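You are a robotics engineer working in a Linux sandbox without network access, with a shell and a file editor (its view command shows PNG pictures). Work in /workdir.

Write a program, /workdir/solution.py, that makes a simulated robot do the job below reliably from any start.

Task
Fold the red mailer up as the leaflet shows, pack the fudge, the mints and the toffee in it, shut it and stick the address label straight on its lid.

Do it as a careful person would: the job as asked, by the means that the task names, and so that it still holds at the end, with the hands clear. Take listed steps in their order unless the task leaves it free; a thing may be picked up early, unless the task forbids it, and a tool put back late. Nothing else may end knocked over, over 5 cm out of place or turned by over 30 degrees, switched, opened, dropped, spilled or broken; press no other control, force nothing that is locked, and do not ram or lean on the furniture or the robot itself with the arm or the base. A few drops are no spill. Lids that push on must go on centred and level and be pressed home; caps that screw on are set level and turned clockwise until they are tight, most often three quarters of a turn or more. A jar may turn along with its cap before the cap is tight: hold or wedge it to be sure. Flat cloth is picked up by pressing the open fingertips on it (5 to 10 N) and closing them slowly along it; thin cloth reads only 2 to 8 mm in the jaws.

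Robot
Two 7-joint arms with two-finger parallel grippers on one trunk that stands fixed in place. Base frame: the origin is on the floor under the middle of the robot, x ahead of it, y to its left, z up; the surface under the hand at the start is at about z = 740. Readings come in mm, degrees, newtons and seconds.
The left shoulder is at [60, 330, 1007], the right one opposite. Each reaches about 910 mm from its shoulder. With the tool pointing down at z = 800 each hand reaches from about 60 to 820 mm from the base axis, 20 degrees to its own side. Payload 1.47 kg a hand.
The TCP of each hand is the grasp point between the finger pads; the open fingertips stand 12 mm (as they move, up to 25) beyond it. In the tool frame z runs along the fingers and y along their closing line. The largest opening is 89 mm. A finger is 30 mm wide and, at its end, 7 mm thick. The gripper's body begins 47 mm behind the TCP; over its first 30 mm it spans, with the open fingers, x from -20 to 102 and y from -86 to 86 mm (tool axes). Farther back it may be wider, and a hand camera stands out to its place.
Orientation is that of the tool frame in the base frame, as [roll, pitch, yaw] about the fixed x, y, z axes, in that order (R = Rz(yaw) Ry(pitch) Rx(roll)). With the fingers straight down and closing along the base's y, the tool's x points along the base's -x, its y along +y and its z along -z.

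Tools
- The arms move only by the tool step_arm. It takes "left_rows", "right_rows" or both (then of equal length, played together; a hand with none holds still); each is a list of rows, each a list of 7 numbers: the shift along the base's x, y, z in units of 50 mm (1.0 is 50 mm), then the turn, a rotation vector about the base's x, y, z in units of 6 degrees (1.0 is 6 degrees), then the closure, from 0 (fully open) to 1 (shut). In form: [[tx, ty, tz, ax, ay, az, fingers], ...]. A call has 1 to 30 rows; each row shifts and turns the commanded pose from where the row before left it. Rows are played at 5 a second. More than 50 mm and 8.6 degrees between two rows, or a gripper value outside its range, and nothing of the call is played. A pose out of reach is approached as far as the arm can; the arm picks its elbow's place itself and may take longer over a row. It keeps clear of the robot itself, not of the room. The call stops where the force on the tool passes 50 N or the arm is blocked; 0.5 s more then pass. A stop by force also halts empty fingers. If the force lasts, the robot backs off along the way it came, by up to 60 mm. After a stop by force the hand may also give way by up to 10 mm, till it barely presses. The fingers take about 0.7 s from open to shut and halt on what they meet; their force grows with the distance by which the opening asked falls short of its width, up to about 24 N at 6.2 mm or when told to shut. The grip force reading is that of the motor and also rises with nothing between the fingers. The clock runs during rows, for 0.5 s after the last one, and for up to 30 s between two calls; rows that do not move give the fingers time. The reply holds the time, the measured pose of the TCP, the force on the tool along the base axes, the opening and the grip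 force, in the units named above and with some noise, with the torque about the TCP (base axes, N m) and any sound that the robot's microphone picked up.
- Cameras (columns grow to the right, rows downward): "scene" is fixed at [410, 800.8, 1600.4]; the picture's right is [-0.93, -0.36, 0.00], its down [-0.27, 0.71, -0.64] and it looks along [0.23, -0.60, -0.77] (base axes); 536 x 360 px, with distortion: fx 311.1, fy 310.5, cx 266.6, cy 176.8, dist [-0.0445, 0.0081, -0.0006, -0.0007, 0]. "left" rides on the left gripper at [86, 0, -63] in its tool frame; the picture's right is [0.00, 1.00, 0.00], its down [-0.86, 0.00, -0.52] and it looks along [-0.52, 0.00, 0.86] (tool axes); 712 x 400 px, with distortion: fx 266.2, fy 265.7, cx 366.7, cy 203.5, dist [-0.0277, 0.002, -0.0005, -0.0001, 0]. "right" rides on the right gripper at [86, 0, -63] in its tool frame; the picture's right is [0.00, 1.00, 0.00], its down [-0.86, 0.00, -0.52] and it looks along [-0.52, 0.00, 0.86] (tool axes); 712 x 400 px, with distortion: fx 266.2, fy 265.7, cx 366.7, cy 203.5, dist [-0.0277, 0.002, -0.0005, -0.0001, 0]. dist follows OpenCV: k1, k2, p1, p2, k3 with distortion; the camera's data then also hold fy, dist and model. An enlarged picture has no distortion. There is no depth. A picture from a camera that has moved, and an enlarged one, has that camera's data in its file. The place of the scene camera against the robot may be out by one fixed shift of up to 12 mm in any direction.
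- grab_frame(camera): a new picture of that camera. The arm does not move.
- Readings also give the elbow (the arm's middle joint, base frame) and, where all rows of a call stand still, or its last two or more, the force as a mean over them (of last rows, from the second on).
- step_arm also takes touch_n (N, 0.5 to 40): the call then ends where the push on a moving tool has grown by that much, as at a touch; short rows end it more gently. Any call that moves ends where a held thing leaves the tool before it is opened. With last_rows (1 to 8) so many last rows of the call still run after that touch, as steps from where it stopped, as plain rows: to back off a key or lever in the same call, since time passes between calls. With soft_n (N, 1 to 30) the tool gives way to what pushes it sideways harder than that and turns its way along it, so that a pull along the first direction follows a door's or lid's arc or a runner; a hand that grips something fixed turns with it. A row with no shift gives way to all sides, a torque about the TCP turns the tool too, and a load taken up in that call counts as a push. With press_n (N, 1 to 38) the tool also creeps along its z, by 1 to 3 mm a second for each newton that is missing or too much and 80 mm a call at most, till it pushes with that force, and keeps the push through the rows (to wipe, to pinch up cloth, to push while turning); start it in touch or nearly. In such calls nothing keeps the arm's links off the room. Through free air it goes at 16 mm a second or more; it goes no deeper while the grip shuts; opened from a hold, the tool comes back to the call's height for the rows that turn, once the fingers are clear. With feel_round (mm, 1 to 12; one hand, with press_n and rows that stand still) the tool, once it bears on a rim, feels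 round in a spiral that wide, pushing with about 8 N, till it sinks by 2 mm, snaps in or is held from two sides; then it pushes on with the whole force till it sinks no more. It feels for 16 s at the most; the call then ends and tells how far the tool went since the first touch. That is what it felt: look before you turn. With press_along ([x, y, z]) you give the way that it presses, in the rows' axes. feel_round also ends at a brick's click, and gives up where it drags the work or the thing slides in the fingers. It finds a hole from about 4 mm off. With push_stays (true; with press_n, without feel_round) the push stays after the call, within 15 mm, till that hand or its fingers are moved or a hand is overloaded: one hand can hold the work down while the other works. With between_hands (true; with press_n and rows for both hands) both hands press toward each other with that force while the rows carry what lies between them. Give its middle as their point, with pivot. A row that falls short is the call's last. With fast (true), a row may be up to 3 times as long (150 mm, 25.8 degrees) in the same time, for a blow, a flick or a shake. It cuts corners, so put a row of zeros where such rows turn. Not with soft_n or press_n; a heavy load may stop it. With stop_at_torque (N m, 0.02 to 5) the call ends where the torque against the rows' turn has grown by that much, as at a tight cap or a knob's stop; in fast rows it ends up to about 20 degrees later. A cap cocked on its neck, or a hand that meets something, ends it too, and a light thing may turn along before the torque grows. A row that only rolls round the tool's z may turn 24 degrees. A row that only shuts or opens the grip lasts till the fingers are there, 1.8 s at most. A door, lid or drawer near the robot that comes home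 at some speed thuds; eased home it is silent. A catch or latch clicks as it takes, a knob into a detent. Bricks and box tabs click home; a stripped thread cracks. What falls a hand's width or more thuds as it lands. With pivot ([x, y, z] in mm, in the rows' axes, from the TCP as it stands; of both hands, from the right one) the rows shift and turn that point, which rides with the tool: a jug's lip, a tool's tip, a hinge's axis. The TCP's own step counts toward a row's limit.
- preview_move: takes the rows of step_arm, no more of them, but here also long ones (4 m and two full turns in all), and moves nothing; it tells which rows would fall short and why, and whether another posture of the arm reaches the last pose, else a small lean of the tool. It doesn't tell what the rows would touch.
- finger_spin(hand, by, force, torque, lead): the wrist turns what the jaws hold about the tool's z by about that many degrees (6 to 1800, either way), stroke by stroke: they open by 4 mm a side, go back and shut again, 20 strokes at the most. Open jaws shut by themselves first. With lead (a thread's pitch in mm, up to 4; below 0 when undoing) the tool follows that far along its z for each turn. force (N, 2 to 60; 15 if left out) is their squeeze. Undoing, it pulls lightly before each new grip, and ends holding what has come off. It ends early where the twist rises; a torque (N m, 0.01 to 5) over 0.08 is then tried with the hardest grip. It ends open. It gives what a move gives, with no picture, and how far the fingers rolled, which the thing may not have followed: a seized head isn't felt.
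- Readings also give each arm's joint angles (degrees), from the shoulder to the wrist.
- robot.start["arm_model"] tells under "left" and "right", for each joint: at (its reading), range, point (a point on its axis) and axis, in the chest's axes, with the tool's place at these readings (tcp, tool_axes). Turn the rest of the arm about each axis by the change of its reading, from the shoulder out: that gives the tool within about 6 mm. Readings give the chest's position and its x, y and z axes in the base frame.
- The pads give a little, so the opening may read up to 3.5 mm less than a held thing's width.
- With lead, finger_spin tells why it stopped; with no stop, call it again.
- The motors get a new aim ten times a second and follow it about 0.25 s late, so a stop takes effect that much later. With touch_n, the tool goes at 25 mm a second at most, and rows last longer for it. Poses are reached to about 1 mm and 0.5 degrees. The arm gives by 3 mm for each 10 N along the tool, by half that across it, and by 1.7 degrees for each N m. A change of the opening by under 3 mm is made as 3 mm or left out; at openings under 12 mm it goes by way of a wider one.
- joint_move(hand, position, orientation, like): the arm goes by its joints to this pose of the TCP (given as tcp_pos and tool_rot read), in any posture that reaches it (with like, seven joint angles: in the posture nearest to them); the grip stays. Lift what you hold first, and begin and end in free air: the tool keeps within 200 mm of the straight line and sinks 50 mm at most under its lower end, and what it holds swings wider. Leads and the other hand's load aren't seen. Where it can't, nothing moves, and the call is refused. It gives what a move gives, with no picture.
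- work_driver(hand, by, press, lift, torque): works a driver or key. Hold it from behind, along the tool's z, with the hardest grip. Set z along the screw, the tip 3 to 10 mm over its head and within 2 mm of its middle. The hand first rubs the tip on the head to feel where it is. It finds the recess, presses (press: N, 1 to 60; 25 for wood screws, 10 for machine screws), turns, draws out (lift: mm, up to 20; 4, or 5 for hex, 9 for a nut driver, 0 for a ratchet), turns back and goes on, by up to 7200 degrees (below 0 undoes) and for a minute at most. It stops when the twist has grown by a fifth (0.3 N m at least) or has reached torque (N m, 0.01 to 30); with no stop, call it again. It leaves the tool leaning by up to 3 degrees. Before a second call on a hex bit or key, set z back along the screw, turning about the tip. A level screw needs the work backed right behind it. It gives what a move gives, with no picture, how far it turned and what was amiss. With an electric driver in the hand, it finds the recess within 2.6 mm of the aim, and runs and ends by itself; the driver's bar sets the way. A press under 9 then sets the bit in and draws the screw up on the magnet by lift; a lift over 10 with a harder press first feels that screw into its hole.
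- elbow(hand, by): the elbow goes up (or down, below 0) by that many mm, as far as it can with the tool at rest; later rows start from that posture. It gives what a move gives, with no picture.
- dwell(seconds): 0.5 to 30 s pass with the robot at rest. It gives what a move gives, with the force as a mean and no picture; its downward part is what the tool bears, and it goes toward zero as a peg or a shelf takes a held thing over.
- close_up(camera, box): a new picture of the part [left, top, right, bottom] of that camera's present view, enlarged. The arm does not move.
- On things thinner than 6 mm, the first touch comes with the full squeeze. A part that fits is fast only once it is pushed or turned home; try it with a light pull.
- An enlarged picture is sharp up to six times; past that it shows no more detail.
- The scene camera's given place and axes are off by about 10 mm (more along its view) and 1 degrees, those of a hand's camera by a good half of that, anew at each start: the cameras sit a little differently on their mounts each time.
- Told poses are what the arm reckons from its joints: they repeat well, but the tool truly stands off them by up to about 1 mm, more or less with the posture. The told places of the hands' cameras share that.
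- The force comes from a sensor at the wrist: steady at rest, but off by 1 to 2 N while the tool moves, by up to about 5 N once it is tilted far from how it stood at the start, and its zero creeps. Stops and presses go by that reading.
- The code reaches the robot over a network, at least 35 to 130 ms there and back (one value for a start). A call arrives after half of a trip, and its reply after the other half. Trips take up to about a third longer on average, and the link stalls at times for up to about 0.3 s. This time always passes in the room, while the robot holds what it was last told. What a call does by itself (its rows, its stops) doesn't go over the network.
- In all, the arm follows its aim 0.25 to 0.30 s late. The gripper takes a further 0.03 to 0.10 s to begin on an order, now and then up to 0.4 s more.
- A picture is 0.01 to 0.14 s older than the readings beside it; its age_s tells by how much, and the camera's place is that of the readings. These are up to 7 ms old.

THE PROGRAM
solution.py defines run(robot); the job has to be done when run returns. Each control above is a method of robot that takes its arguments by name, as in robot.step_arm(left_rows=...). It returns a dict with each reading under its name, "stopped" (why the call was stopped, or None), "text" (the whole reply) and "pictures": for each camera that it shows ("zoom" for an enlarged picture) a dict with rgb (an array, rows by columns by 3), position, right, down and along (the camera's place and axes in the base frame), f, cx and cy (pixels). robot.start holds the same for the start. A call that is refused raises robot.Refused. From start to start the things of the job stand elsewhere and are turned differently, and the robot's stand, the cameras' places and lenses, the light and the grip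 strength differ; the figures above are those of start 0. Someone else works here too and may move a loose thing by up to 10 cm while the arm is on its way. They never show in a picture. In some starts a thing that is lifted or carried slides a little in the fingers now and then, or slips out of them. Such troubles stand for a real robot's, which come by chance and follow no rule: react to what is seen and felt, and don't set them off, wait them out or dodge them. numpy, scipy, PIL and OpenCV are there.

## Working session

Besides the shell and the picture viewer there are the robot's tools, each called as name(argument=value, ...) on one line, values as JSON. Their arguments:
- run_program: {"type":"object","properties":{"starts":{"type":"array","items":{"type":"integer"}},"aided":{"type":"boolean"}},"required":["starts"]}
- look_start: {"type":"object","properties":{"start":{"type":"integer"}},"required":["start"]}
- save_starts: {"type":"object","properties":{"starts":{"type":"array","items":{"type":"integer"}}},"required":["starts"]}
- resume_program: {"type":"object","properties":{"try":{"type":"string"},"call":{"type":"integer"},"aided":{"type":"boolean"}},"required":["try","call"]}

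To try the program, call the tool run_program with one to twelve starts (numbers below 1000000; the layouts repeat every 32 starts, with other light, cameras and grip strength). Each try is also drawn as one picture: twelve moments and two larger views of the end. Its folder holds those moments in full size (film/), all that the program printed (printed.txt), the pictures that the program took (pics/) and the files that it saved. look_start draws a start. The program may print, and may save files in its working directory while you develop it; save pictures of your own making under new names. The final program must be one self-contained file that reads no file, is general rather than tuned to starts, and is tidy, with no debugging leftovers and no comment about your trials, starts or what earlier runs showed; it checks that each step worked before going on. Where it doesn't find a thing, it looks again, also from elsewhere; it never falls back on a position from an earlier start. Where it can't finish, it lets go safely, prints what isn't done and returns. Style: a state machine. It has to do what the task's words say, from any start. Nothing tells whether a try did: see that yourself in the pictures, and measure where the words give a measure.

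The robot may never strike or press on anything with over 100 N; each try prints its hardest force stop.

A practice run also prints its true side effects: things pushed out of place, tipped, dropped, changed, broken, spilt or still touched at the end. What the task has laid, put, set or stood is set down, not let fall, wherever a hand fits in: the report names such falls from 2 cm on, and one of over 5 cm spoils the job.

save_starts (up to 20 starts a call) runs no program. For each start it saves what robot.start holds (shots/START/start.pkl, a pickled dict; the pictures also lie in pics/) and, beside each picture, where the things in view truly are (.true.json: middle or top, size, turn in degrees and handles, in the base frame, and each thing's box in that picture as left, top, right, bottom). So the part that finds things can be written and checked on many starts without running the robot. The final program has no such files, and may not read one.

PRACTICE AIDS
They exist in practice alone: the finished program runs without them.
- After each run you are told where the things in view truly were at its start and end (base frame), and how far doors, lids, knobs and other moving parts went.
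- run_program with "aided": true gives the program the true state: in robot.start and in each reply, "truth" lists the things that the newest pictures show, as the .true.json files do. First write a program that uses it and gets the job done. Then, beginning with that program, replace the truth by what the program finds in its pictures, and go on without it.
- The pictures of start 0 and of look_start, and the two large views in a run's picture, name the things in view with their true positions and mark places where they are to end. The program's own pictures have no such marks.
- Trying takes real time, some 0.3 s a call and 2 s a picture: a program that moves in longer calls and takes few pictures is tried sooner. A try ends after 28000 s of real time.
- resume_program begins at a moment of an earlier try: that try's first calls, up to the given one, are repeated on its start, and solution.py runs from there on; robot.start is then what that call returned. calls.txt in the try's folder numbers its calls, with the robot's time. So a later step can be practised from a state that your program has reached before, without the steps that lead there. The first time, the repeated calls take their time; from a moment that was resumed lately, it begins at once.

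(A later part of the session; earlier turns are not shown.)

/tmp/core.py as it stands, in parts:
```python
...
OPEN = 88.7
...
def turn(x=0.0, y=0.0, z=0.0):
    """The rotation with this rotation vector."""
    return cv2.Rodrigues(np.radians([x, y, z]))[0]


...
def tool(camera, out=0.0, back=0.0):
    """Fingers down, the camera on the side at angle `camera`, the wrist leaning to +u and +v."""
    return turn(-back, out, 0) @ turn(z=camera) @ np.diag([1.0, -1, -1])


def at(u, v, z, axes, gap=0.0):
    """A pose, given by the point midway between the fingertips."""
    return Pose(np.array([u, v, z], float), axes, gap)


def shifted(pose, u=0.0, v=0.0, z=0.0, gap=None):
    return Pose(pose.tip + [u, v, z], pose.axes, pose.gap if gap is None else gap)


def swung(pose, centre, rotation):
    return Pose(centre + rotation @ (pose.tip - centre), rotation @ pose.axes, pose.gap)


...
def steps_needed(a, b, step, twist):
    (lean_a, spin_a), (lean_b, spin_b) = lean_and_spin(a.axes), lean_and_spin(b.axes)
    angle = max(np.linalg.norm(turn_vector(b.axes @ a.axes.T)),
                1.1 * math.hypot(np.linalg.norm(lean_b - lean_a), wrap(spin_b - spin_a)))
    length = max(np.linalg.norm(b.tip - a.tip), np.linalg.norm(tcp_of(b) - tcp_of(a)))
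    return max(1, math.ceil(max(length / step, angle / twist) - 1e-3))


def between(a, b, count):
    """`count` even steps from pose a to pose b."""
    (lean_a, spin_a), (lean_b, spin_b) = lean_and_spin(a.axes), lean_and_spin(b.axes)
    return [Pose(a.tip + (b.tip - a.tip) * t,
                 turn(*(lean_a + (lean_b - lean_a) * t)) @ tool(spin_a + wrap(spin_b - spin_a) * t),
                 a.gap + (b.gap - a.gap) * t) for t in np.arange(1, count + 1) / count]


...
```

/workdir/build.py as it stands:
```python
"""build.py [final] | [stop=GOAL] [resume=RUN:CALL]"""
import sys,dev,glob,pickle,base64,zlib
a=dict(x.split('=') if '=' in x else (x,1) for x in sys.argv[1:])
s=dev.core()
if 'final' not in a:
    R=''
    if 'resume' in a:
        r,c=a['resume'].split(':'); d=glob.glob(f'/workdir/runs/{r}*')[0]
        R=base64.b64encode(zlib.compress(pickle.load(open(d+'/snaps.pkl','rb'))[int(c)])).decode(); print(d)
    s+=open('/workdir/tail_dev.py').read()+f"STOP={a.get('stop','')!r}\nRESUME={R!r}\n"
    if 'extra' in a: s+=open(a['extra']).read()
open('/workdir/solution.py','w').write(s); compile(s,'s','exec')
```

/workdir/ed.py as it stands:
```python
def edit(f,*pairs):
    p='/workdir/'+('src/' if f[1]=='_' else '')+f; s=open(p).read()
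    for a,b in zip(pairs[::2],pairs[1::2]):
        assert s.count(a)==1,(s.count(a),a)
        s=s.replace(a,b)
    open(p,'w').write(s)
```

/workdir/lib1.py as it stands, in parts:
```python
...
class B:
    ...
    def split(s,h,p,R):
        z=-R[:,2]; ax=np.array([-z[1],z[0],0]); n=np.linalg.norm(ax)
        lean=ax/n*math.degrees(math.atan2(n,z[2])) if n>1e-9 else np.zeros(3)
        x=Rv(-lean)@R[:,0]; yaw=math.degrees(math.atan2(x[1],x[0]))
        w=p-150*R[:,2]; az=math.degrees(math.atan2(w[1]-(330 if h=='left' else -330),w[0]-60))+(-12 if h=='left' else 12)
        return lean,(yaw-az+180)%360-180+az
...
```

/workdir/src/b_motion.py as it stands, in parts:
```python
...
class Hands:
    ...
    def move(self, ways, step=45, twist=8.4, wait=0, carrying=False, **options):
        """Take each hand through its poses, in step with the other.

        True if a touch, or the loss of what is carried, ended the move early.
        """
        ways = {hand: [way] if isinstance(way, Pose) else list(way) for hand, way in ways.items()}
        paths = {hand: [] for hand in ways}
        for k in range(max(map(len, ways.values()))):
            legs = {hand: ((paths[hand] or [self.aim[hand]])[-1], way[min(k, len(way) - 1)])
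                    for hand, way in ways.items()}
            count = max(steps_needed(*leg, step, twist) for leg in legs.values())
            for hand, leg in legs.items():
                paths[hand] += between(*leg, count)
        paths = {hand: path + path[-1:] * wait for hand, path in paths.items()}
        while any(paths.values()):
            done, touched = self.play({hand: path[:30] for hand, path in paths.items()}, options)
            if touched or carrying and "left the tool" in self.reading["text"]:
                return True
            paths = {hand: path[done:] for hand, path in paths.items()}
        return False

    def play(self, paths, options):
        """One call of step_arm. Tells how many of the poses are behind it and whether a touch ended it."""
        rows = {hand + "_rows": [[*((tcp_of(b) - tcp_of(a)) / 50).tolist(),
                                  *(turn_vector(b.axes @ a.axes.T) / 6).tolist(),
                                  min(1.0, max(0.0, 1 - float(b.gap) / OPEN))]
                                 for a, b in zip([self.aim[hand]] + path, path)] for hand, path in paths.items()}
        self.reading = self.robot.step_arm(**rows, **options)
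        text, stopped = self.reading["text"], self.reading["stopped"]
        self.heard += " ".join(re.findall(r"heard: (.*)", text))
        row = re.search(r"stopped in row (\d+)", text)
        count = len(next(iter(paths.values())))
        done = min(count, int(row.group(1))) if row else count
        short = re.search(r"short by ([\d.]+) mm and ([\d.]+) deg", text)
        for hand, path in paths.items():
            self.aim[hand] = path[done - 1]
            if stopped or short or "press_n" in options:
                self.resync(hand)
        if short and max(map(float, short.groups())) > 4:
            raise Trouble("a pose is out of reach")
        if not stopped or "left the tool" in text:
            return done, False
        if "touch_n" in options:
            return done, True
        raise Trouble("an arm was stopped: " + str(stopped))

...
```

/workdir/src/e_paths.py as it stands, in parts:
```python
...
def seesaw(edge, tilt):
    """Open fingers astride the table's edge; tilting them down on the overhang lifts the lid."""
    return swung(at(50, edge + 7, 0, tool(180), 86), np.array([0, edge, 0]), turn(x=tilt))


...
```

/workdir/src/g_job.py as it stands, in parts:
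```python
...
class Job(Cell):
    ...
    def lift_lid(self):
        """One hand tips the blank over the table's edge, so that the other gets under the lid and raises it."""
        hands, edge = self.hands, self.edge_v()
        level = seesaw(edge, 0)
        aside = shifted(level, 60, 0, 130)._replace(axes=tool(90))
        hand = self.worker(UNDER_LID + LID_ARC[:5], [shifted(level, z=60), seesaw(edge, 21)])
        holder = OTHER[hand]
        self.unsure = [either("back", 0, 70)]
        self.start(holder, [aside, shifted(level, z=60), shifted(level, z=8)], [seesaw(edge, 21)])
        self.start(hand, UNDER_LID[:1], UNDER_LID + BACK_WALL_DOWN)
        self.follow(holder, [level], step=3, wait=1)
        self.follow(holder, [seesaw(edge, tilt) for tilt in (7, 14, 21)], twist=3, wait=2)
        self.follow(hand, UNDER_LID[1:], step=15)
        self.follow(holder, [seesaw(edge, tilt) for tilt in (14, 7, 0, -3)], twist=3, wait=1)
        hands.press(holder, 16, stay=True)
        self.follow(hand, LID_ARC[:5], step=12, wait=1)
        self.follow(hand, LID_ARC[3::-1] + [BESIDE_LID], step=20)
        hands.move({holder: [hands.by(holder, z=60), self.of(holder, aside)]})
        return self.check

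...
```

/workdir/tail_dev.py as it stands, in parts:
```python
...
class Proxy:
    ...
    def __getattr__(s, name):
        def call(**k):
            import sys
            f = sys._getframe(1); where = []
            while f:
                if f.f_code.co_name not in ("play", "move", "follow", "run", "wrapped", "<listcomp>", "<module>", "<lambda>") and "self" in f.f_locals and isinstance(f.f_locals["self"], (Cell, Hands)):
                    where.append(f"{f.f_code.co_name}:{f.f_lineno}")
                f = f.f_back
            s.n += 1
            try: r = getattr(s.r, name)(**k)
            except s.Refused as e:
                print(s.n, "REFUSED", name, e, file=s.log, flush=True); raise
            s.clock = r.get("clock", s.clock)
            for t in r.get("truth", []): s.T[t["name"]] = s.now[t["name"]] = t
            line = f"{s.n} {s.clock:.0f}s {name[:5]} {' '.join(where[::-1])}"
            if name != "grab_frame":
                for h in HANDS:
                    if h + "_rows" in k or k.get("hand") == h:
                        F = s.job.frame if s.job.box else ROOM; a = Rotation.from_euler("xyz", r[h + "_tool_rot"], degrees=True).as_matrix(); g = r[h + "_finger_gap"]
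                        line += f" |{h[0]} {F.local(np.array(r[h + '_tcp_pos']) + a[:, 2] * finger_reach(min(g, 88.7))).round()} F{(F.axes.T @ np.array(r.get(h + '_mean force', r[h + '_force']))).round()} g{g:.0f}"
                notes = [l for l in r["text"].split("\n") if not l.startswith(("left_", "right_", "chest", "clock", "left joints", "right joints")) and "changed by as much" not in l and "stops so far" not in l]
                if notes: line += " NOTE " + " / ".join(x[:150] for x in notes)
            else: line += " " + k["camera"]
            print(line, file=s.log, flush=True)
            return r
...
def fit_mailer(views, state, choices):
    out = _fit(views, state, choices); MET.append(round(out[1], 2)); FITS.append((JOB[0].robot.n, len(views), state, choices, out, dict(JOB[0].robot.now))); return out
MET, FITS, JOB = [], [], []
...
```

View /workdir/pics/m.png

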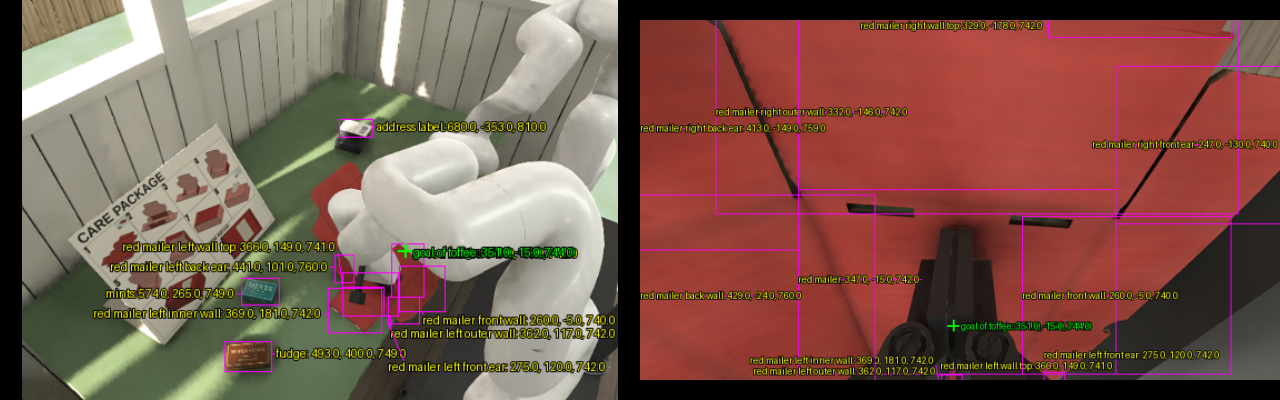

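```bash
cd /workdir && python3 - <<'E'
from ed import edit
edit('b_motion.py','''        paths = {hand: [] for hand in ways}
        for k in range(max(map(len, ways.values()))):
            legs = {hand: ((paths[hand] or [self.aim[hand]])[-1], way[min(k, len(way) - 1)])
                    for hand, way in ways.items()}
            count = max(steps_needed(*leg, step, twist) for leg in legs.values())
            for hand, leg in legs.items():
                paths[hand] += between(*leg, count)
        paths = {hand: path + path[-1:] * wait for hand, path in paths.items()}
        while any(paths.values()):
            done, touched = self.play({hand: path[:30] for hand, path in paths.items()}, options)
            if touched or carrying and "left the tool" in self.reading["text"]:
                return True
            paths = {hand: path[done:] for hand, path in paths.items()}
        return False
''','''        length = max(map(len, ways.values())) + wait
        ways = {hand: way + way[-1:] * (length - len(way)) for hand, way in ways.items()}
        while any(ways.values()):
            paths = {hand: [self.aim[hand]] for hand in ways}
            for poses in zip(*ways.values()):
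                legs = [(path[-1], pose) for path, pose in zip(paths.values(), poses)]
                count = max(steps_needed(*leg, step, twist) for leg in legs)
                for path, leg in zip(paths.values(), legs):
                    path += between(*leg, count)
            done, touched = self.play({hand: path[1:31] for hand, path in paths.items()}, options)
            if touched or carrying and "left the tool" in self.reading["text"]:
                return True
            ways = {hand: path[done + 1:] for hand, path in paths.items()}
        return False
''','''        count = len(next(iter(paths.values())))
        done = min(count, int(row.group(1))) if row else count
''','''        done = int(row.group(1)) - 1 if row else len(next(iter(paths.values())))
''','''            self.aim[hand] = path[done - 1]
''','''            self.aim[hand] = path[min(done, len(path) - 1)]
''')
edit('e_paths.py','swung(at(50, edge + 7, 0, tool(180), 86), np.array([0, edge, 0]), turn(x=tilt))','swung(at(40, edge + 7, 0, tool(180), OPEN), np.array([0, edge - 8, 0]), turn(x=tilt))')
edit('g_job.py','[shifted(level, z=60), seesaw(edge, 21)])','[shifted(level, z=60), seesaw(edge, 27)])','[seesaw(edge, 21)])\n','[seesaw(edge, 27)])\n','in (7, 14, 21)]','in (9, 18, 27)]','in (14, 7, 0, -3)]','in (18, 9, 0, -3)]')
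s=open('tail_dev.py').read()
s=s.replace("MET.append(round(out[1], 2))","MET.append(int(100 * out[1]))").replace('''g{g:.0f}"''','''g{g:.0f}" + (" q" + str(np.array(r[h + "_joint angles"]).round().astype(int)).replace("  ", " ") if r["stopped"] else "")''')
open('tail_dev.py','w').write(s)
E
python3 build.py; sed -n '/def play/,/def by/p' src/b_motion.py
```

```text
    def play(self, paths, options):
        """One call of step_arm. Tells how many of the poses are behind it and whether a touch ended it."""
        rows = {hand + "_rows": [[*((tcp_of(b) - tcp_of(a)) / 50).tolist(),
                                  *(turn_vector(b.axes @ a.axes.T) / 6).tolist(),
                                  min(1.0, max(0.0, 1 - float(b.gap) / OPEN))]
                                 for a, b in zip([self.aim[hand]] + path, path)] for hand, path in paths.items()}
        self.reading = self.robot.step_arm(**rows, **options)
        text, stopped = self.reading["text"], self.reading["stopped"]
        self.heard += " ".join(re.findall(r"heard: (.*)", text))
        row = re.search(r"stopped in row (\d+)", text)
        done = int(row.group(1)) - 1 if row else len(next(iter(paths.values())))
        short = re.search(r"short by ([\d.]+) mm and ([\d.]+) deg", text)
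        for hand, path in paths.items():
            self.aim[hand] = path[min(done, len(path) - 1)]
            if stopped or short or "press_n" in options:
                self.resync(hand)
        if short and max(map(float, short.groups())) > 4:
            raise Trouble("a pose is out of reach")
        if not stopped or "left the tool" in text:
            return done, False
        if "touch_n" in options:
            return done, True
        raise Trouble("an arm was stopped: " + str(stopped))

    def by(self, hand, x=0.0, y=0.0, z=0.0, gap=None):
```

run_program(starts=[0,4], aided=true)

```text
start 0: the program ran to its end; ended at 1365 s after 523 calls; force stops 0; side effects: none; picture: runs/055_start0/film.png
truly, at the start (base frame, mm): red mailer middle [525.0, 89.0, 741.0], turned -85.0 degrees; fudge middle [573.0, 452.0, 749.0], turned 178.0 degrees; red mailer inside top [529.0, 90.0, 743.0], turned -85.0 degrees; mints middle [502.0, 538.0, 749.0], turned -22.0 degrees; toffee middle [504.0, -200.0, 749.0], turned -159.0 degrees; address label middle [749.0, -229.0, 810.0], turned -56.0 degrees; red mailer right wall top middle [540.0, -75.0, 741.0], turned to 0.0 degrees (shut 90.0, open 0.0); red mailer right outer wall middle [537.0, -43.0, 741.0], turned to -0.0 degrees (shut 90.0, open 0.0); red mailer right inner wall middle [543.0, -107.0, 741.0], turned to 0.0 degrees (shut 90.0, open 0.0); red mailer right back ear middle [623.0, -28.0, 741.0], turned to 0.0 degrees (shut 90.0, open 0.0); red mailer right front ear middle [450.0, -44.0, 741.0], turned to -0.0 degrees (shut 90.0, open 0.0); red mailer left front ear middle [426.0, 206.0, 741.0], turned to -0.0 degrees (shut 90.0, open 0.0); red mailer right lid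 wing middle [710.0, -7.0, 741.0], turned to 0.0 degrees (shut 90.0, open 0.0); red mailer back wall middle [612.0, 97.0, 741.0], turned to -0.0 degrees (shut 90.0, open 0.0); red mailer front wall middle [437.0, 81.0, 741.0], turned to 0.0 degrees (shut 90.0, open 0.0); red mailer left inner wall middle [506.0, 285.0, 741.0], turned to 0.0 degrees (shut 90.0, open 0.0)
truly, at the end (base frame, mm): red mailer middle [445.0, 1.0, 741.0], turned -91.0 degrees; fudge middle [573.0, 452.0, 749.0], turned 178.0 degrees; red mailer inside top [449.0, 1.0, 743.0], turned -91.0 degrees; mints middle [502.0, 538.0, 749.0], turned -22.0 degrees; toffee middle [560.0, -296.0, 749.0], turned -159.0 degrees; address label middle [749.0, -229.0, 810.0], turned -56.0 degrees; red mailer right lid wing middle [513.0, -113.0, 858.0], turned to 8.9 degrees (shut 90.0, open 0.0); red mailer left lid wing middle [516.0, 113.0, 858.0], turned to 10.2 degrees (shut 90.0, open 0.0); red mailer left inner wall middle [446.0, 123.0, 813.0], turned to 56.6 degrees (shut 90.0, open 0.0); red mailer left wall top middle [447.0, 142.0, 789.0], turned to 28.7 degrees (shut 90.0, open 0.0); red mailer tuck flap middle [528.0, 0.0, 938.0], turned to 0.0 degrees (shut 90.0, open 0.0); red mailer right inner wall middle [441.0, -196.0, 742.0], turned to -0.1 degrees (shut 90.0, open 0.0); red mailer left outer wall middle [446.0, 123.0, 764.0], turned to 50.0 degrees (shut 90.0, open 0.0); red mailer left front ear middle [413.0, 101.0, 769.0], turned to 90.7 degrees (shut 90.0, open 0.0); red mailer right wall top middle [442.0, -164.0, 742.0], turned to 0.0 degrees (shut 90.0, open 0.0); red mailer right front ear middle [410.0, -98.0, 769.0], turned to 89.5 degrees (shut 90.0, open 0.0)
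truly, parts that move: red mailer right wall top turns from 90 (shut) to 0 (open) degrees: 0 at the start, 0 to 0.2 on the way, 0 at the end; red mailer right outer wall turns from 90 (shut) to 0 (open) degrees: -0 at the start, -0 to 5.9 on the way, 0.4 at the end; red mailer right inner wall turns from 90 (shut) to 0 (open) degrees: 0 at the start, -0.1 to 0 on the way, -0.1 at the end; red mailer right back ear turns from 90 (shut) to 0 (open) degrees: 0 at the start, -44.1 to 169.1 on the way, 86.6 at the end; red mailer right front ear turns from 90 (shut) to 0 (open) degrees: -0 at the start, -76.1 to 172 on the way, 89.5 at the end; red mailer left front ear turns from 90 (shut) to 0 (open) degrees: -0 at the start, -76.1 to 172 on the way, 90.7 at the end; red mailer right lid wing turns from 90 (shut) to 0 (open) degrees: 0 at the start, 0 to 9.6 on the way, 8.9 at the end; red mailer back wall turns from 90 (shut) to 0 (open) degrees: -0 at the start, -1.3 to 154.1 on the way, 83 at the end
0 0s survey
11 14s clear_table
21 35s clear_table
21 35s place_blank
     met[98, 99, 99, 99] (453,0,-89) err(-0,0,-0)
53 78s lift_lid
     met[93] (452,-1,-90) err(0,0,-0) back=44/44
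67 119s crease_back
     met[98] (444,-2,-93) err(1,0,-0) back=87/87 Lbe=-22/-22 Rbe=-22/-22
86 169s crease_front
     met[77] (439,-3,-90) err(1,0,-0) front=-21/84 Lfe=-13/-34 Rfe=-10/-34
105 220s place_blank
     met[77, 77] (448,-0,-90) err(-0,1,-1) back=82
117 233s crease_front
     met[96] (444,0,-91) err(0,-1,-1) front=89/89 Lfe=-38/-39 Rfe=-39/-39
139 288s fold_ears
     met[92] (445,1,-91) err(1,1,-0) Rfe=72/90 Rbe=84/88 Rwing=9/10
163 346s fold_ears
     met[88] (444,0,-91) err(0,0,-0) back=77/76 Lfe=102/91 Lbe=86/88 Lwing=10/11
185 405s fold_side
     met[85] (443,1,-91) err(-0,1,-0) back=81/82 Louter=53/52 Ltop=64/37 Linner=123/71
221 478s fold_side
     met[86] (442,1,-91) err(-0,1,-0) Louter=42/41 Ltop=33/37 Linner=91/71
263 589s fold_side
     met[80] (440,2,-91) err(-1,1,0) Louter=50/49 Ltop=24/30 Linner=113/58
300 700s fold_side
     met[82] (440,2,-91) err(0,-0,0) Louter=42/41 Ltop=45/37 Linner=61/71
337 811s fold_side
     met[85] (440,1,-91) err(0,0,-0)
374 922s fold_side
     met[92] (441,2,-91) err(-0,1,-0) Louter=47/46 Ltop=33/32 Linner=62/64
411 1033s fold_side
     met[87] (441,2,-91) err(0,1,-0) Louter=42/41 Ltop=44/37 Linner=64/71
448 1142s fold_side
     met[88] (443,2,-91) err(-0,1,-0) Ltop=33/32 Linner=64/66
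485 1252s fold_side
     met[90] (445,2,-91) err(-0,1,-0) Louter=51/50 Ltop=40/29 Linner=43/57
Not done: fold the side walls, pack the sweets, fold the wings, shut the lid, stick on the label
end 523 1365.1

start 4: the program ran to its end; ended at 1441 s after 625 calls; force stops 0; side effects: none; picture: runs/055_start4/film.png
truly, at the start (base frame, mm): red mailer middle [411.0, -45.0, 741.0], turned -61.0 degrees; fudge middle [419.0, 270.0, 749.0], turned -141.0 degrees; red mailer inside top [414.0, -43.0, 743.0], turned -61.0 degrees; mints middle [574.0, 265.0, 749.0], turned -159.0 degrees; toffee middle [344.0, -304.0, 749.0], turned -110.0 degrees; address label middle [680.0, -353.0, 810.0], turned -82.0 degrees; red mailer left outer wall middle [347.0, 72.0, 741.0], turned to -0.0 degrees (shut 90.0, open 0.0); red mailer left wall top middle [332.0, 100.0, 741.0], turned to 0.0 degrees (shut 90.0, open 0.0); red mailer left back ear middle [427.0, 107.0, 741.0], turned to 0.0 degrees (shut 90.0, open 0.0); red mailer right front ear middle [395.0, -197.0, 741.0], turned to -0.0 degrees (shut 90.0, open 0.0); red mailer left inner wall middle [317.0, 128.0, 741.0], turned to 0.0 degrees (shut 90.0, open 0.0); red mailer right outer wall middle [474.0, -161.0, 741.0], turned to -0.0 degrees (shut 90.0, open 0.0); red mailer right wall top middle [489.0, -190.0, 741.0], turned to 0.0 degrees (shut 90.0, open 0.0); red mailer right inner wall middle [505.0, -218.0, 741.0], turned to 0.0 degrees (shut 90.0, open 0.0); red mailer left front ear middle [274.0, 25.0, 741.0], turned to -0.0 degrees (shut 90.0, open 0.0); red mailer front wall middle [334.0, -87.0, 741.0], turned to 0.0 degrees (shut 90.0, open 0.0)
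truly, at the end (base frame, mm): red mailer middle [412.0, 0.0, 741.0], turned -90.0 degrees; fudge middle [492.0, 398.0, 749.0], turned -141.0 degrees; red mailer inside top [416.0, 0.0, 743.0], turned -90.0 degrees; mints middle [574.0, 265.0, 749.0], turned -159.0 degrees; toffee middle [344.0, -304.0, 749.0], turned -110.0 degrees; address label middle [680.0, -353.0, 810.0], turned -82.0 degrees; red mailer left lid wing middle [517.0, 113.0, 849.0], turned to 10.3 degrees (shut 90.0, open 0.0); red mailer right lid wing middle [520.0, -113.0, 847.0], turned to 0.2 degrees (shut 90.0, open 0.0); red mailer right wall top middle [412.0, -157.0, 763.0], turned to 85.6 degrees (shut 90.0, open 0.0); red mailer left wall top middle [413.0, 162.0, 755.0], turned to 54.9 degrees (shut 90.0, open 0.0); red mailer left back ear middle [460.0, 105.0, 777.0], turned to 78.9 degrees (shut 90.0, open 0.0); red mailer left inner wall middle [413.0, 135.0, 755.0], turned to 120.7 degrees (shut 90.0, open 0.0); red mailer right inner wall middle [412.0, -129.0, 759.0], turned to 90.7 degrees (shut 90.0, open 0.0); red mailer right back ear middle [459.0, -99.0, 778.0], turned to 90.2 degrees (shut 90.0, open 0.0); red mailer left front ear middle [380.0, 100.0, 769.0], turned to 90.2 degrees (shut 90.0, open 0.0); red mailer tuck flap middle [555.0, 0.0, 921.0], turned to 0.1 degrees (shut 90.0, open 0.0)
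truly, parts that move: red mailer left outer wall turns from 90 (shut) to 0 (open) degrees: -0 at the start, -1.5 to 90.5 on the way, 8.9 at the end; red mailer left wall top turns from 90 (shut) to 0 (open) degrees: 0 at the start, -0.4 to 69.4 on the way, 54.9 at the end; red mailer left back ear turns from 90 (shut) to 0 (open) degrees: 0 at the start, -42.8 to 169.1 on the way, 78.9 at the end; red mailer right front ear turns from 90 (shut) to 0 (open) degrees: -0 at the start, -78.9 to 172 on the way, 96.2 at the end; red mailer left inner wall turns from 90 (shut) to 0 (open) degrees: 0 at the start, 0 to 125.9 on the way, 120.7 at the end; red mailer right outer wall turns from 90 (shut) to 0 (open) degrees: -0 at the start, -0 to 90.5 on the way, 17.8 at the end; red mailer right wall top turns from 90 (shut) to 0 (open) degrees: 0 at the start, 0 to 91.3 on the way, 85.6 at the end; red mailer right inner wall turns from 90 (shut) to 0 (open) degrees: 0 at the start, 0 to 121.5 on the way, 90.7 at the end
0 0s survey
9 9s clear_table
19 30s clear_table
19 30s place_blank
     met[85, 88, 89, 90, 90] (356,-0,-88) err(0,2,-0)
60 86s lift_lid
     met[80] (354,1,-87) err(1,2,0) back=42/44
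76 129s crease_back
     met[93] (350,0,-88) err(1,1,-0) back=86/86 Lbe=-21/-21 Rbe=-20/-21
95 179s crease_front
     met[74] (347,2,-91) err(1,2,-0) front=54/85 Lfe=-3/-36 Rfe=1/-36
114 228s crease_front
     met[77] (345,1,-91) err(1,2,0) front=63/94 Lfe=-1/-43 Rfe=2/-43
136 280s crease_front
     met[75] (341,0,-90) err(2,1,-0)
157 330s crease_front
     met[72] (338,1,-91) err(1,1,0)
179 386s crease_front
     met[74] (334,1,-90) err(1,2,-0) back=81/81
202 442s crease_front
     met[73] (329,0,-90) err(1,2,-1)
224 494s crease_front
     met[86] (324,1,-90) err(0,2,-0) front=96/96 Lfe=-46/-45 Rfe=-43/-45
246 547s fold_ears
     met[82, 83] (413,1,-90) err(1,2,-0) front=89/90 Rfe=58/90 Rbe=92/87
271 604s fold_ears
     met[79] (414,1,-90) err(1,2,-0) back=75/75 Lfe=123/90 Lbe=85/89 Lwing=9/11
293 665s fold_side
     met[83] (415,-2,-90) err(1,-0,-0) back=80/82 Louter=49/52 Ltop=36/36 Linner=112/72
329 742s fold_side
     met[78] (417,-2,-90) err(1,-0,0) Louter=86/41 Ltop=86/37 Linner=94/72
366 853s fold_side
     met[63] (420,-3,-90) err(3,-1,0) Router=50/52 Rtop=39/39 Rinner=63/69
402 925s fold_side
     met[70] (422,-2,-90) err(2,0,0) Rbe=91/96 Rtop=21/39 Rinner=48/31
439 1035s fold_side
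     met[52] (426,-2,-90) err(3,-0,0) back=73/72 Rbe=91/87 Router=44/29 Rtop=-0/52 Rinner=0/46
477 1145s fold_side
     met[57] (428,-2,-90) err(1,-1,0) Router=26/14 Rtop=19/87 Rinner=8/93
513 1217s fold_side
     met[55] (431,-2,-90) err(2,-1,0) Louter=81/43
549 1289s fold_side
     met[58] (432,-1,-90) err(1,-1,0)
585 1362s fold_side
     met[47, 54] (414,-1,-90) err(2,-1,-0) back=66/65 Lbe=85/79 Louter=63/9 Ltop=134/55 Linner=122/121 Rfe=59/96 Rinner=15/91
Not done: fold the side walls, pack the sweets, fold the wings, shut the lid, stick on the label
end 625 1440.7
```

```bash
cd /workdir && sed -n 186,222p runs/055_start0/log.txt | cut -c1-220 | sed 's/step_ //; s/fold_side:[0-9]*//'; grep -l "click" runs/0[2-4]*/printed.txt
```

```text
186 408s  hold_in_place:1418 grip:1201 start:1166 bring:322 |r [ 80. -63. 109.] F[-1. -0.  0.] g36
187 409s  hold_in_place:1418 grip:1201 start:1168 |r [ 50. -61.  21.] F[-0. -0.  0.] g36
188 411s  hold_in_place:1418 grip:1202 |r [ 50. -60.  21.] F[ 1. -1.  3.] g3
189 413s  start:1166 bring:317 |l [-259.  -60.  320.] F[-0. -1.  0.] g89
190 419s joint  start:1166 bring:319 repose:325 |l [-259.  -59.  320.] F[-0. -0. -0.] g89
191 422s  start:1166 bring:322 |l [-258.  -16.   60.] F[-1.  0. -0.] g0
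192 423s  |l [-243.  -15.   10.] F[-1.  0. -0.] g0 |r [ 53. -59.  26.] F[-0. -0.  2.] g3
193 425s  |l [-203.  -15.   37.] F[-1.  1. -1.] g0 |r [ 50. -59.  21.] F[-1. -1.  3.] g3
194 428s  |l [-143.  -12.  106.] F[-1. -0.  0.] g62
195 433s  |l [-85.  21.  31.] F[-1. -3.  5.] g62
196 435s  |l [-97.  21.  33.] F[ 3. -2. -1.] g24
197 437s  latch:1466 |l [-98.  21.  33.] F[ 2. -2. -1.] g20
198 438s  latch:1467 jaws:294 |l [-100.   23.   32.] F[-1. -2. -1.] g10
199 440s  latch:1468 press:298 |l [-99.  24.  27.] F[-5. -2. 10.] g9
200 442s  latch:1469 |l [-98.  24.  26.] F[-4. -0. 11.] g15
201 443s  latch:1466 |l [-102.   20.   31.] F[-0. -1.  1.] g16
202 445s  latch:1467 jaws:294 |l [-102.   20.   31.] F[-1. -0.  1.] g9
203 447s  latch:1468 press:298 |l [-101.   21.   30.] F[-4. -3. 14.] g9
204 449s  latch:1469 |l [-100.   19.   26.] F[-3. -2. 14.] g15
205 450s  latch:1466 |l [-102.   20.   32.] F[-0. -1.  1.] g15
206 452s  latch:1467 jaws:294 |l [-101.   21.   32.] F[ 1. -1.  1.] g9
207 454s  latch:1468 press:298 |l [-101.   21.   32.] F[-1. -3.  9.] g9
208 456s  latch:1469 |l [-101.   21.   26.] F[-2. -2.  8.] g15
209 457s  latch:1466 |l [-101.   20.   32.] F[-0. -1.  2.] g15
210 458s  latch:1467 jaws:294 |l [-101.   21.   32.] F[-1. -1.  1.] g9
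211 460s  latch:1468 press:298 |l [-101.   22.   31.] F[-7. -5. 19.] g9
212 462s  latch:1469 |l [-99.  20.  25.] F[-5. -4. 18.] g15
213 463s  |l [-103.   21.   29.] F[-1. -1.  1.] g26
214 465s  |l [-114.  -41.  129.] F[-1. -0.  0.] g26
215 467s  let_go_front:1427 jaws:294 |r [ 50. -60.  20.] F[-0. -0.  0.] g30
216 468s  let_go_front:1428 |r [ 80. -59. 110.] F[-0. -0.  0.] g30
217 470s check:1288 watch:1109 look:1098 bring:317 |l [-262.  -60.  319.] F[-0. -0.  0.] g26
218 476s joint check:1288 watch:1109 look:1098 bring:319 repose:325 |l [-259.  -59.  320.] F[-0. -0. -0.] g26
219 478s check:1288 watch:1109 look:1098 bring:322 |l [-190.   -4.  210.] F[-1.  0. -0.] g89 |r [191.   3. 210.] F[-0. -0.  0.] g89
220 478s grab_ check:1288 watch:1109 look:1099 view:1095 left
221 478s grab_ check:1288 watch:1109 look:1099 view:1095 right
222 481s  hold_in_place:1418 grip:1201 start:1166 bring:322 |r [ 80. -63. 110.] F[ 0. -0.  0.] g36
runs/032_start0/printed.txt
runs/037_start0/printed.txt
runs/038_start0/printed.txt
```

```bash
cd /workdir && grep -n -i "click\|ease\|pinch\|press\| in  \|down\|TRUTH" runs/037_start0/printed.txt | cut -c1-200 | head -40; echo; grep -n -i "click\|ease\|pinch\|press\| in  \|down" runs/038_start0/printed.txt | cut -c1-200 | head -24
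```

```text
2: 193.7 in         r [98.4 21.9 33.4] F[-3.4  0.1  0.8] g20.1
3:  TRUTH back_wall=90 front_wall=90 Lfront_ear=-42 Rback_ear=90 Rfront_ear=90 Rinner_wall=78 Rlid_wing=1 Router_wall=89 Rwall_top=87 red mailer:[439.0, 67.0, 742.0],-87.0,0
4: 196.8 pinch      r [100.8  23.   33.7] F[-0.6  0.5  3.6] g9.2
5:  TRUTH back_wall=90 front_wall=90 Lfront_ear=-42 Rback_ear=90 Rfront_ear=90 Rinner_wall=110 Rlid_wing=1 Router_wall=90 Rwall_top=71 red mailer:[440.0, 69.0, 742.0],-86.0,0
6: 198.9 press      r [100.4  23.3  33.6] F[ 3.3 -1.2 11.8] g9.2
7:  TRUTH back_wall=90 front_wall=90 Lfront_ear=-42 Rback_ear=90 Rfront_ear=90 Rinner_wall=109 Rlid_wing=1 Router_wall=90 Rwall_top=71 red mailer:[440.0, 69.0, 741.0],-86.0,0
8:  NOTE ['heard: click, click']
9: 201.1 ease       r [98.2 22.3 23.6] F[ 0.6 -1.4  8.2] g15.3
10:  TRUTH back_wall=90 front_wall=90 Lfront_ear=-42 Rback_ear=90 Rfront_ear=90 Rinner_wall=94 Rlid_wing=1 Router_wall=90 Rwall_top=86 red mailer:[440.0, 69.0, 741.0],-86.0,0
11:  TRUTH back_wall=90 front_wall=90 Lfront_ear=-42 Rfront_ear=90 Rinner_wall=94 Rlid_wing=1 Router_wall=90 Rwall_top=86 red mailer:[440.0, 69.0, 742.0],-86.0,0

18: 267.5 down       l [-86.8  20.7  29.7] F[-1.1 -0.8  2.7] g61.9
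20: 270.4 in         l [-99.2  20.4  32.9] F[ 2.6 -0.1  2.2] g19.0
22: 273.1 pinch      l [-100.9   21.1   32.3] F[-0.8  0.8  1.6] g9.2
24: 275.2 press      l [-100.3   21.7   30.2] F[-2.  -0.2  9.9] g9.5
26:  NOTE ['heard: click, click']
27: 277.3 ease       l [-99.9  20.5  23.7] F[-2.2 -1.9  8.3] g15.3
```

```bash
cd /workdir && sed -n 95,98p paths.py | cut -c1-300; grep -l "nudge(b" runs/0[2-4]*/solution.py | tr '\n' ' '; for r in 035 036 038; do echo == $r; grep -o "^ *[0-9.]* [a-z0-9]* \|back_wall=[0-9-]*\|front_wall=[0-9-]*" runs/${r}_start0/printed.txt | tr '\n' ' ' | sed 's/_wall//g; s/  */ /g' | cut -c1-1500; echo; done; sed -n 140,186p runs/055_start0/log.txt | cut -c1-150 | sed 's/step_ //; s/fold_ears:[0-9]*//' | grep -v "grab\|joint" | head -24
```

```text
def nudge(b,h):
    s=1 if h==R_ else -1; R=tool(-90,30,0)
    b.move(**{h:[M(b,s,(np.array(p,float),R,0)) for p in ((210,40,110),(190,100,130),(125,100,135),(125,50,135))]},step=30,wait=2,tag='nudge'); b.look(other(h))
    b.move(**{h:[M(b,s,(np.array(p,float),R,0)) for p in ((125,95,135),(200,90,130))]},step=30); b.look(other(h))
runs/036_start0/solution.py runs/037_start0/solution.py runs/038_start0/solution.py runs/039_start0/solution.py runs/040_start0/solution.py runs/041_start0/solution.py runs/042_start0/solution.py runs/043_start0/solution.py runs/044_start0/solution.py runs/045_start0/solution.py runs/046_start0/solution.py runs/047_start0/solution.py runs/048_start0/solution.py runs/049_start0/solution.py == 035
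 74.7 w 78.4 slide over back=134 over back=139 over back=144 over back=148 over back=151 over back=157 back=91 back=91 103.7 hold 106.1 scoop 111.2 s back=89 front=58 114.9 p back=89 front=124 over back=88 front=141 over back=88 front=149 over back=88 front=160 over back=88 front=161 over back=88 front=162 over back=88 front=162 back=88 front=94 back=87 front=94 150.2 grip back=87 front=90 153.0 back0 158.5 back1 back=80 front=90 front=90 163.7 front0 168.8 front1 back=80 front=90 back=80 front=90 179.2 up 182.1 over front=90 184.6 down back=82 front=90 189.1 in back=83 front=90 190.4 home back=83 front=90 192.5 home back=83 front=90 193.8 home back=83 front=90 195.3 home back=83 front=90 196.6 home back=83 front=90 198.1 home back=83 front=90 199.4 home back=83 front=90 201.0 home back=83 front=90 back=82 front=90 

== 036
 175.3 nudge back=92 front=92 back=91 front=90 184.3 up 187.1 over front=90 189.6 down back=90 front=90 192.5 in back=90 front=90 193.8 home back=90 front=90 195.1 home back=90 front=90 197.0 home back=90 front=90 198.5 home back=90 front=90 200.4 home back=90 front=90 201.9 home back=90 front=90 203.8 home back=90 front=90 206.1 home back=90 front=90 back=90 front=90 back=90 front=90 front=90 231.7 grip back=90 front=90 234.2 back0 239.9 back1 back=90 front=90 front=90 245.1 front0 250.3 front1 back=90 front=90 back=90 front=90 256.8 nudge back=92 front=92 back=91 front=90 265.7 up 268.5 over front=88 271.0 down front=88 273.9 in front=88 275.2 home front=88 276.7 home front=88 278.6 home front=88 280.1 home front=88 282.0 home front=88 283.5 home front=88 285.4 home front=88 286.9 home front=88 front=88 

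== 038
 227.7 grip back=90 front=90 230.2 back0 235.9 back1 back=90 front=90 front=90 241.2 front0 246.4 front1 back=90 front=90 back=90 front=90 252.8 nudge back=91 front=91 back=91 front=91 261.9 up 264.7 over front=90 267.5 down front=90 270.4 in front=90 273.1 pinch front=90 275.2 press front=90 277.3 ease front=90 back=89 front=90 

140 290s  hold_in_place:1418 grip:1201 start:1166 bring:317 |l [-259.  -57.  319.] F[-0. -0. -0.] g89
142 294s  hold_in_place:1418 grip:1201 start:1166 bring:322 |l [-80. -63. 110.] F[-0.  1. -0.] g36
143 295s  hold_in_place:1418 grip:1201 start:1168 |l [-50. -61.  20.] F[-0.  0. -0.] g36
144 298s  hold_in_place:1418 grip:1202 |l [-50. -58.  20.] F[-1. -0.  3.] g3
145 299s  fold:1207 start:1166 bring:317 |r [261. -52. 320.] F[-0. -1.  1.] g89
147 308s  fold:1207 start:1166 bring:322 |r [144. 116. 123.] F[-0. -1.  0.] g0
148 309s  fold:1207 start:1168 |r [100. 112.  12.] F[ 1. -0.  0.] g0
149 315s  fold:1208 |r [67. 43. 15.] F[-0. -1.  0.] g0
150 318s  fold:1209 |r [161.  -3.  99.] F[-1. -1.  0.] g0
151 320s  fold:1207 start:1166 bring:322 |r [ 116. -103.   86.] F[-0. -0.  0.] g0
152 321s  fold:1207 start:1168 |r [  95. -102.   12.] F[-1.  0.  1.] g0
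153 326s  fold:1208 |r [ 65. -40.  12.] F[1. 2. 0.] g0
154 329s  fold:1209 |r [164. -26.  97.] F[-0. -0.  0.] g0
155 331s  start:1166 bring:322 |r [190. 101. 135.] F[-0. -0.  0.] g0
156 333s  |r [189.  90. 135.] F[-0. -1.  0.] g0
157 335s  let_go_front:1427 jaws:294 |l [-50. -58.  20.] F[-0.  0. -0.] g30
158 336s  let_go_front:1428 |l [-80. -58. 110.] F[-0.  0. -0.] g30
159 338s check:1288 watch:1109 look:1098 bring:317 |r [261. -52. 320.] F[-0.  0.  1.] g0
161 346s check:1288 watch:1109 look:1098 bring:322 |l [-190.   -2.  210.] F[-1.  0. -0.] g89 |r [190.   2. 209.] F[-0. -0.  0.] g89
164 349s  hold_in_place:1418 grip:1201 start:1166 bring:322 |r [ 81. -63. 110.] F[-0.  0.  0.] g36
165 350s  hold_in_place:1418 grip:1201 start:1168 |r [ 51. -61.  21.] F[-0. -0.  0.] g36
166 352s  hold_in_place:1418 grip:1202 |r [ 50. -59.  21.] F[ 1. -1.  3.] g3
167 356s  fold:1207 start:1166 bring:322 |l [-144.  117.  123.] F[-2.  1.  0.] g0
168 357s  fold:1207 start:1168 |l [-99. 112.  13.] F[-3.  1.  0.] g0
```

```bash
cd /workdir && ls runs/055_start0/pics | grep png | tr '\n' ' ' | cut -c1-900; python3 - <<'E'
from PIL import Image
import glob
fs=sorted(glob.glob('/workdir/runs/055_start0/pics/*.png'))
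import re
pick=[f for f in fs if int(f.split('/')[-1][:3]) in (104,105,184,185,220,221)]
print(pick)
E
```

```text
000_left.png 000_right.png 000_scene.png 005_left.png 006_right.png 009_left.png 010_right.png 012_left.png 013_right.png 016_right.png 026_right.png 028_left.png 029_right.png 039_left.png 040_right.png 050_left.png 051_right.png 064_left.png 065_right.png 084_left.png 085_right.png 108_left.png 109_right.png 131_left.png 132_right.png 134_left.png 135_right.png 144_left.png 145_right.png 169_left.png 170_right.png 197_left.png 198_right.png 221_left.png 222_right.png 260_left.png 261_right.png 306_left.png 307_right.png 347_left.png 348_right.png 386_left.png 387_right.png 426_left.png 427_right.png 465_left.png 466_right.png 503_left.png 504_right.png 542_left.png 543_right.png 581_left.png 582_right.png 
['/workdir/runs/055_start0/pics/221_left.png']
```

```bash
cd /workdir && python3 - <<'E'
from PIL import Image
d='/workdir/runs/055_start0/pics/'
n=['131_left','132_right','221_left','222_right','260_left','261_right']
W=Image.new('RGB',(1424,3*400))
for k,f in enumerate(n):
    W.paste(Image.open(d+f+'.png').crop((178,40,534,240)).resize((712,400),Image.LANCZOS),((k%2)*712,(k//2)*400))
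W.save('pics/m.png')
E
```

```text
(no output)
```

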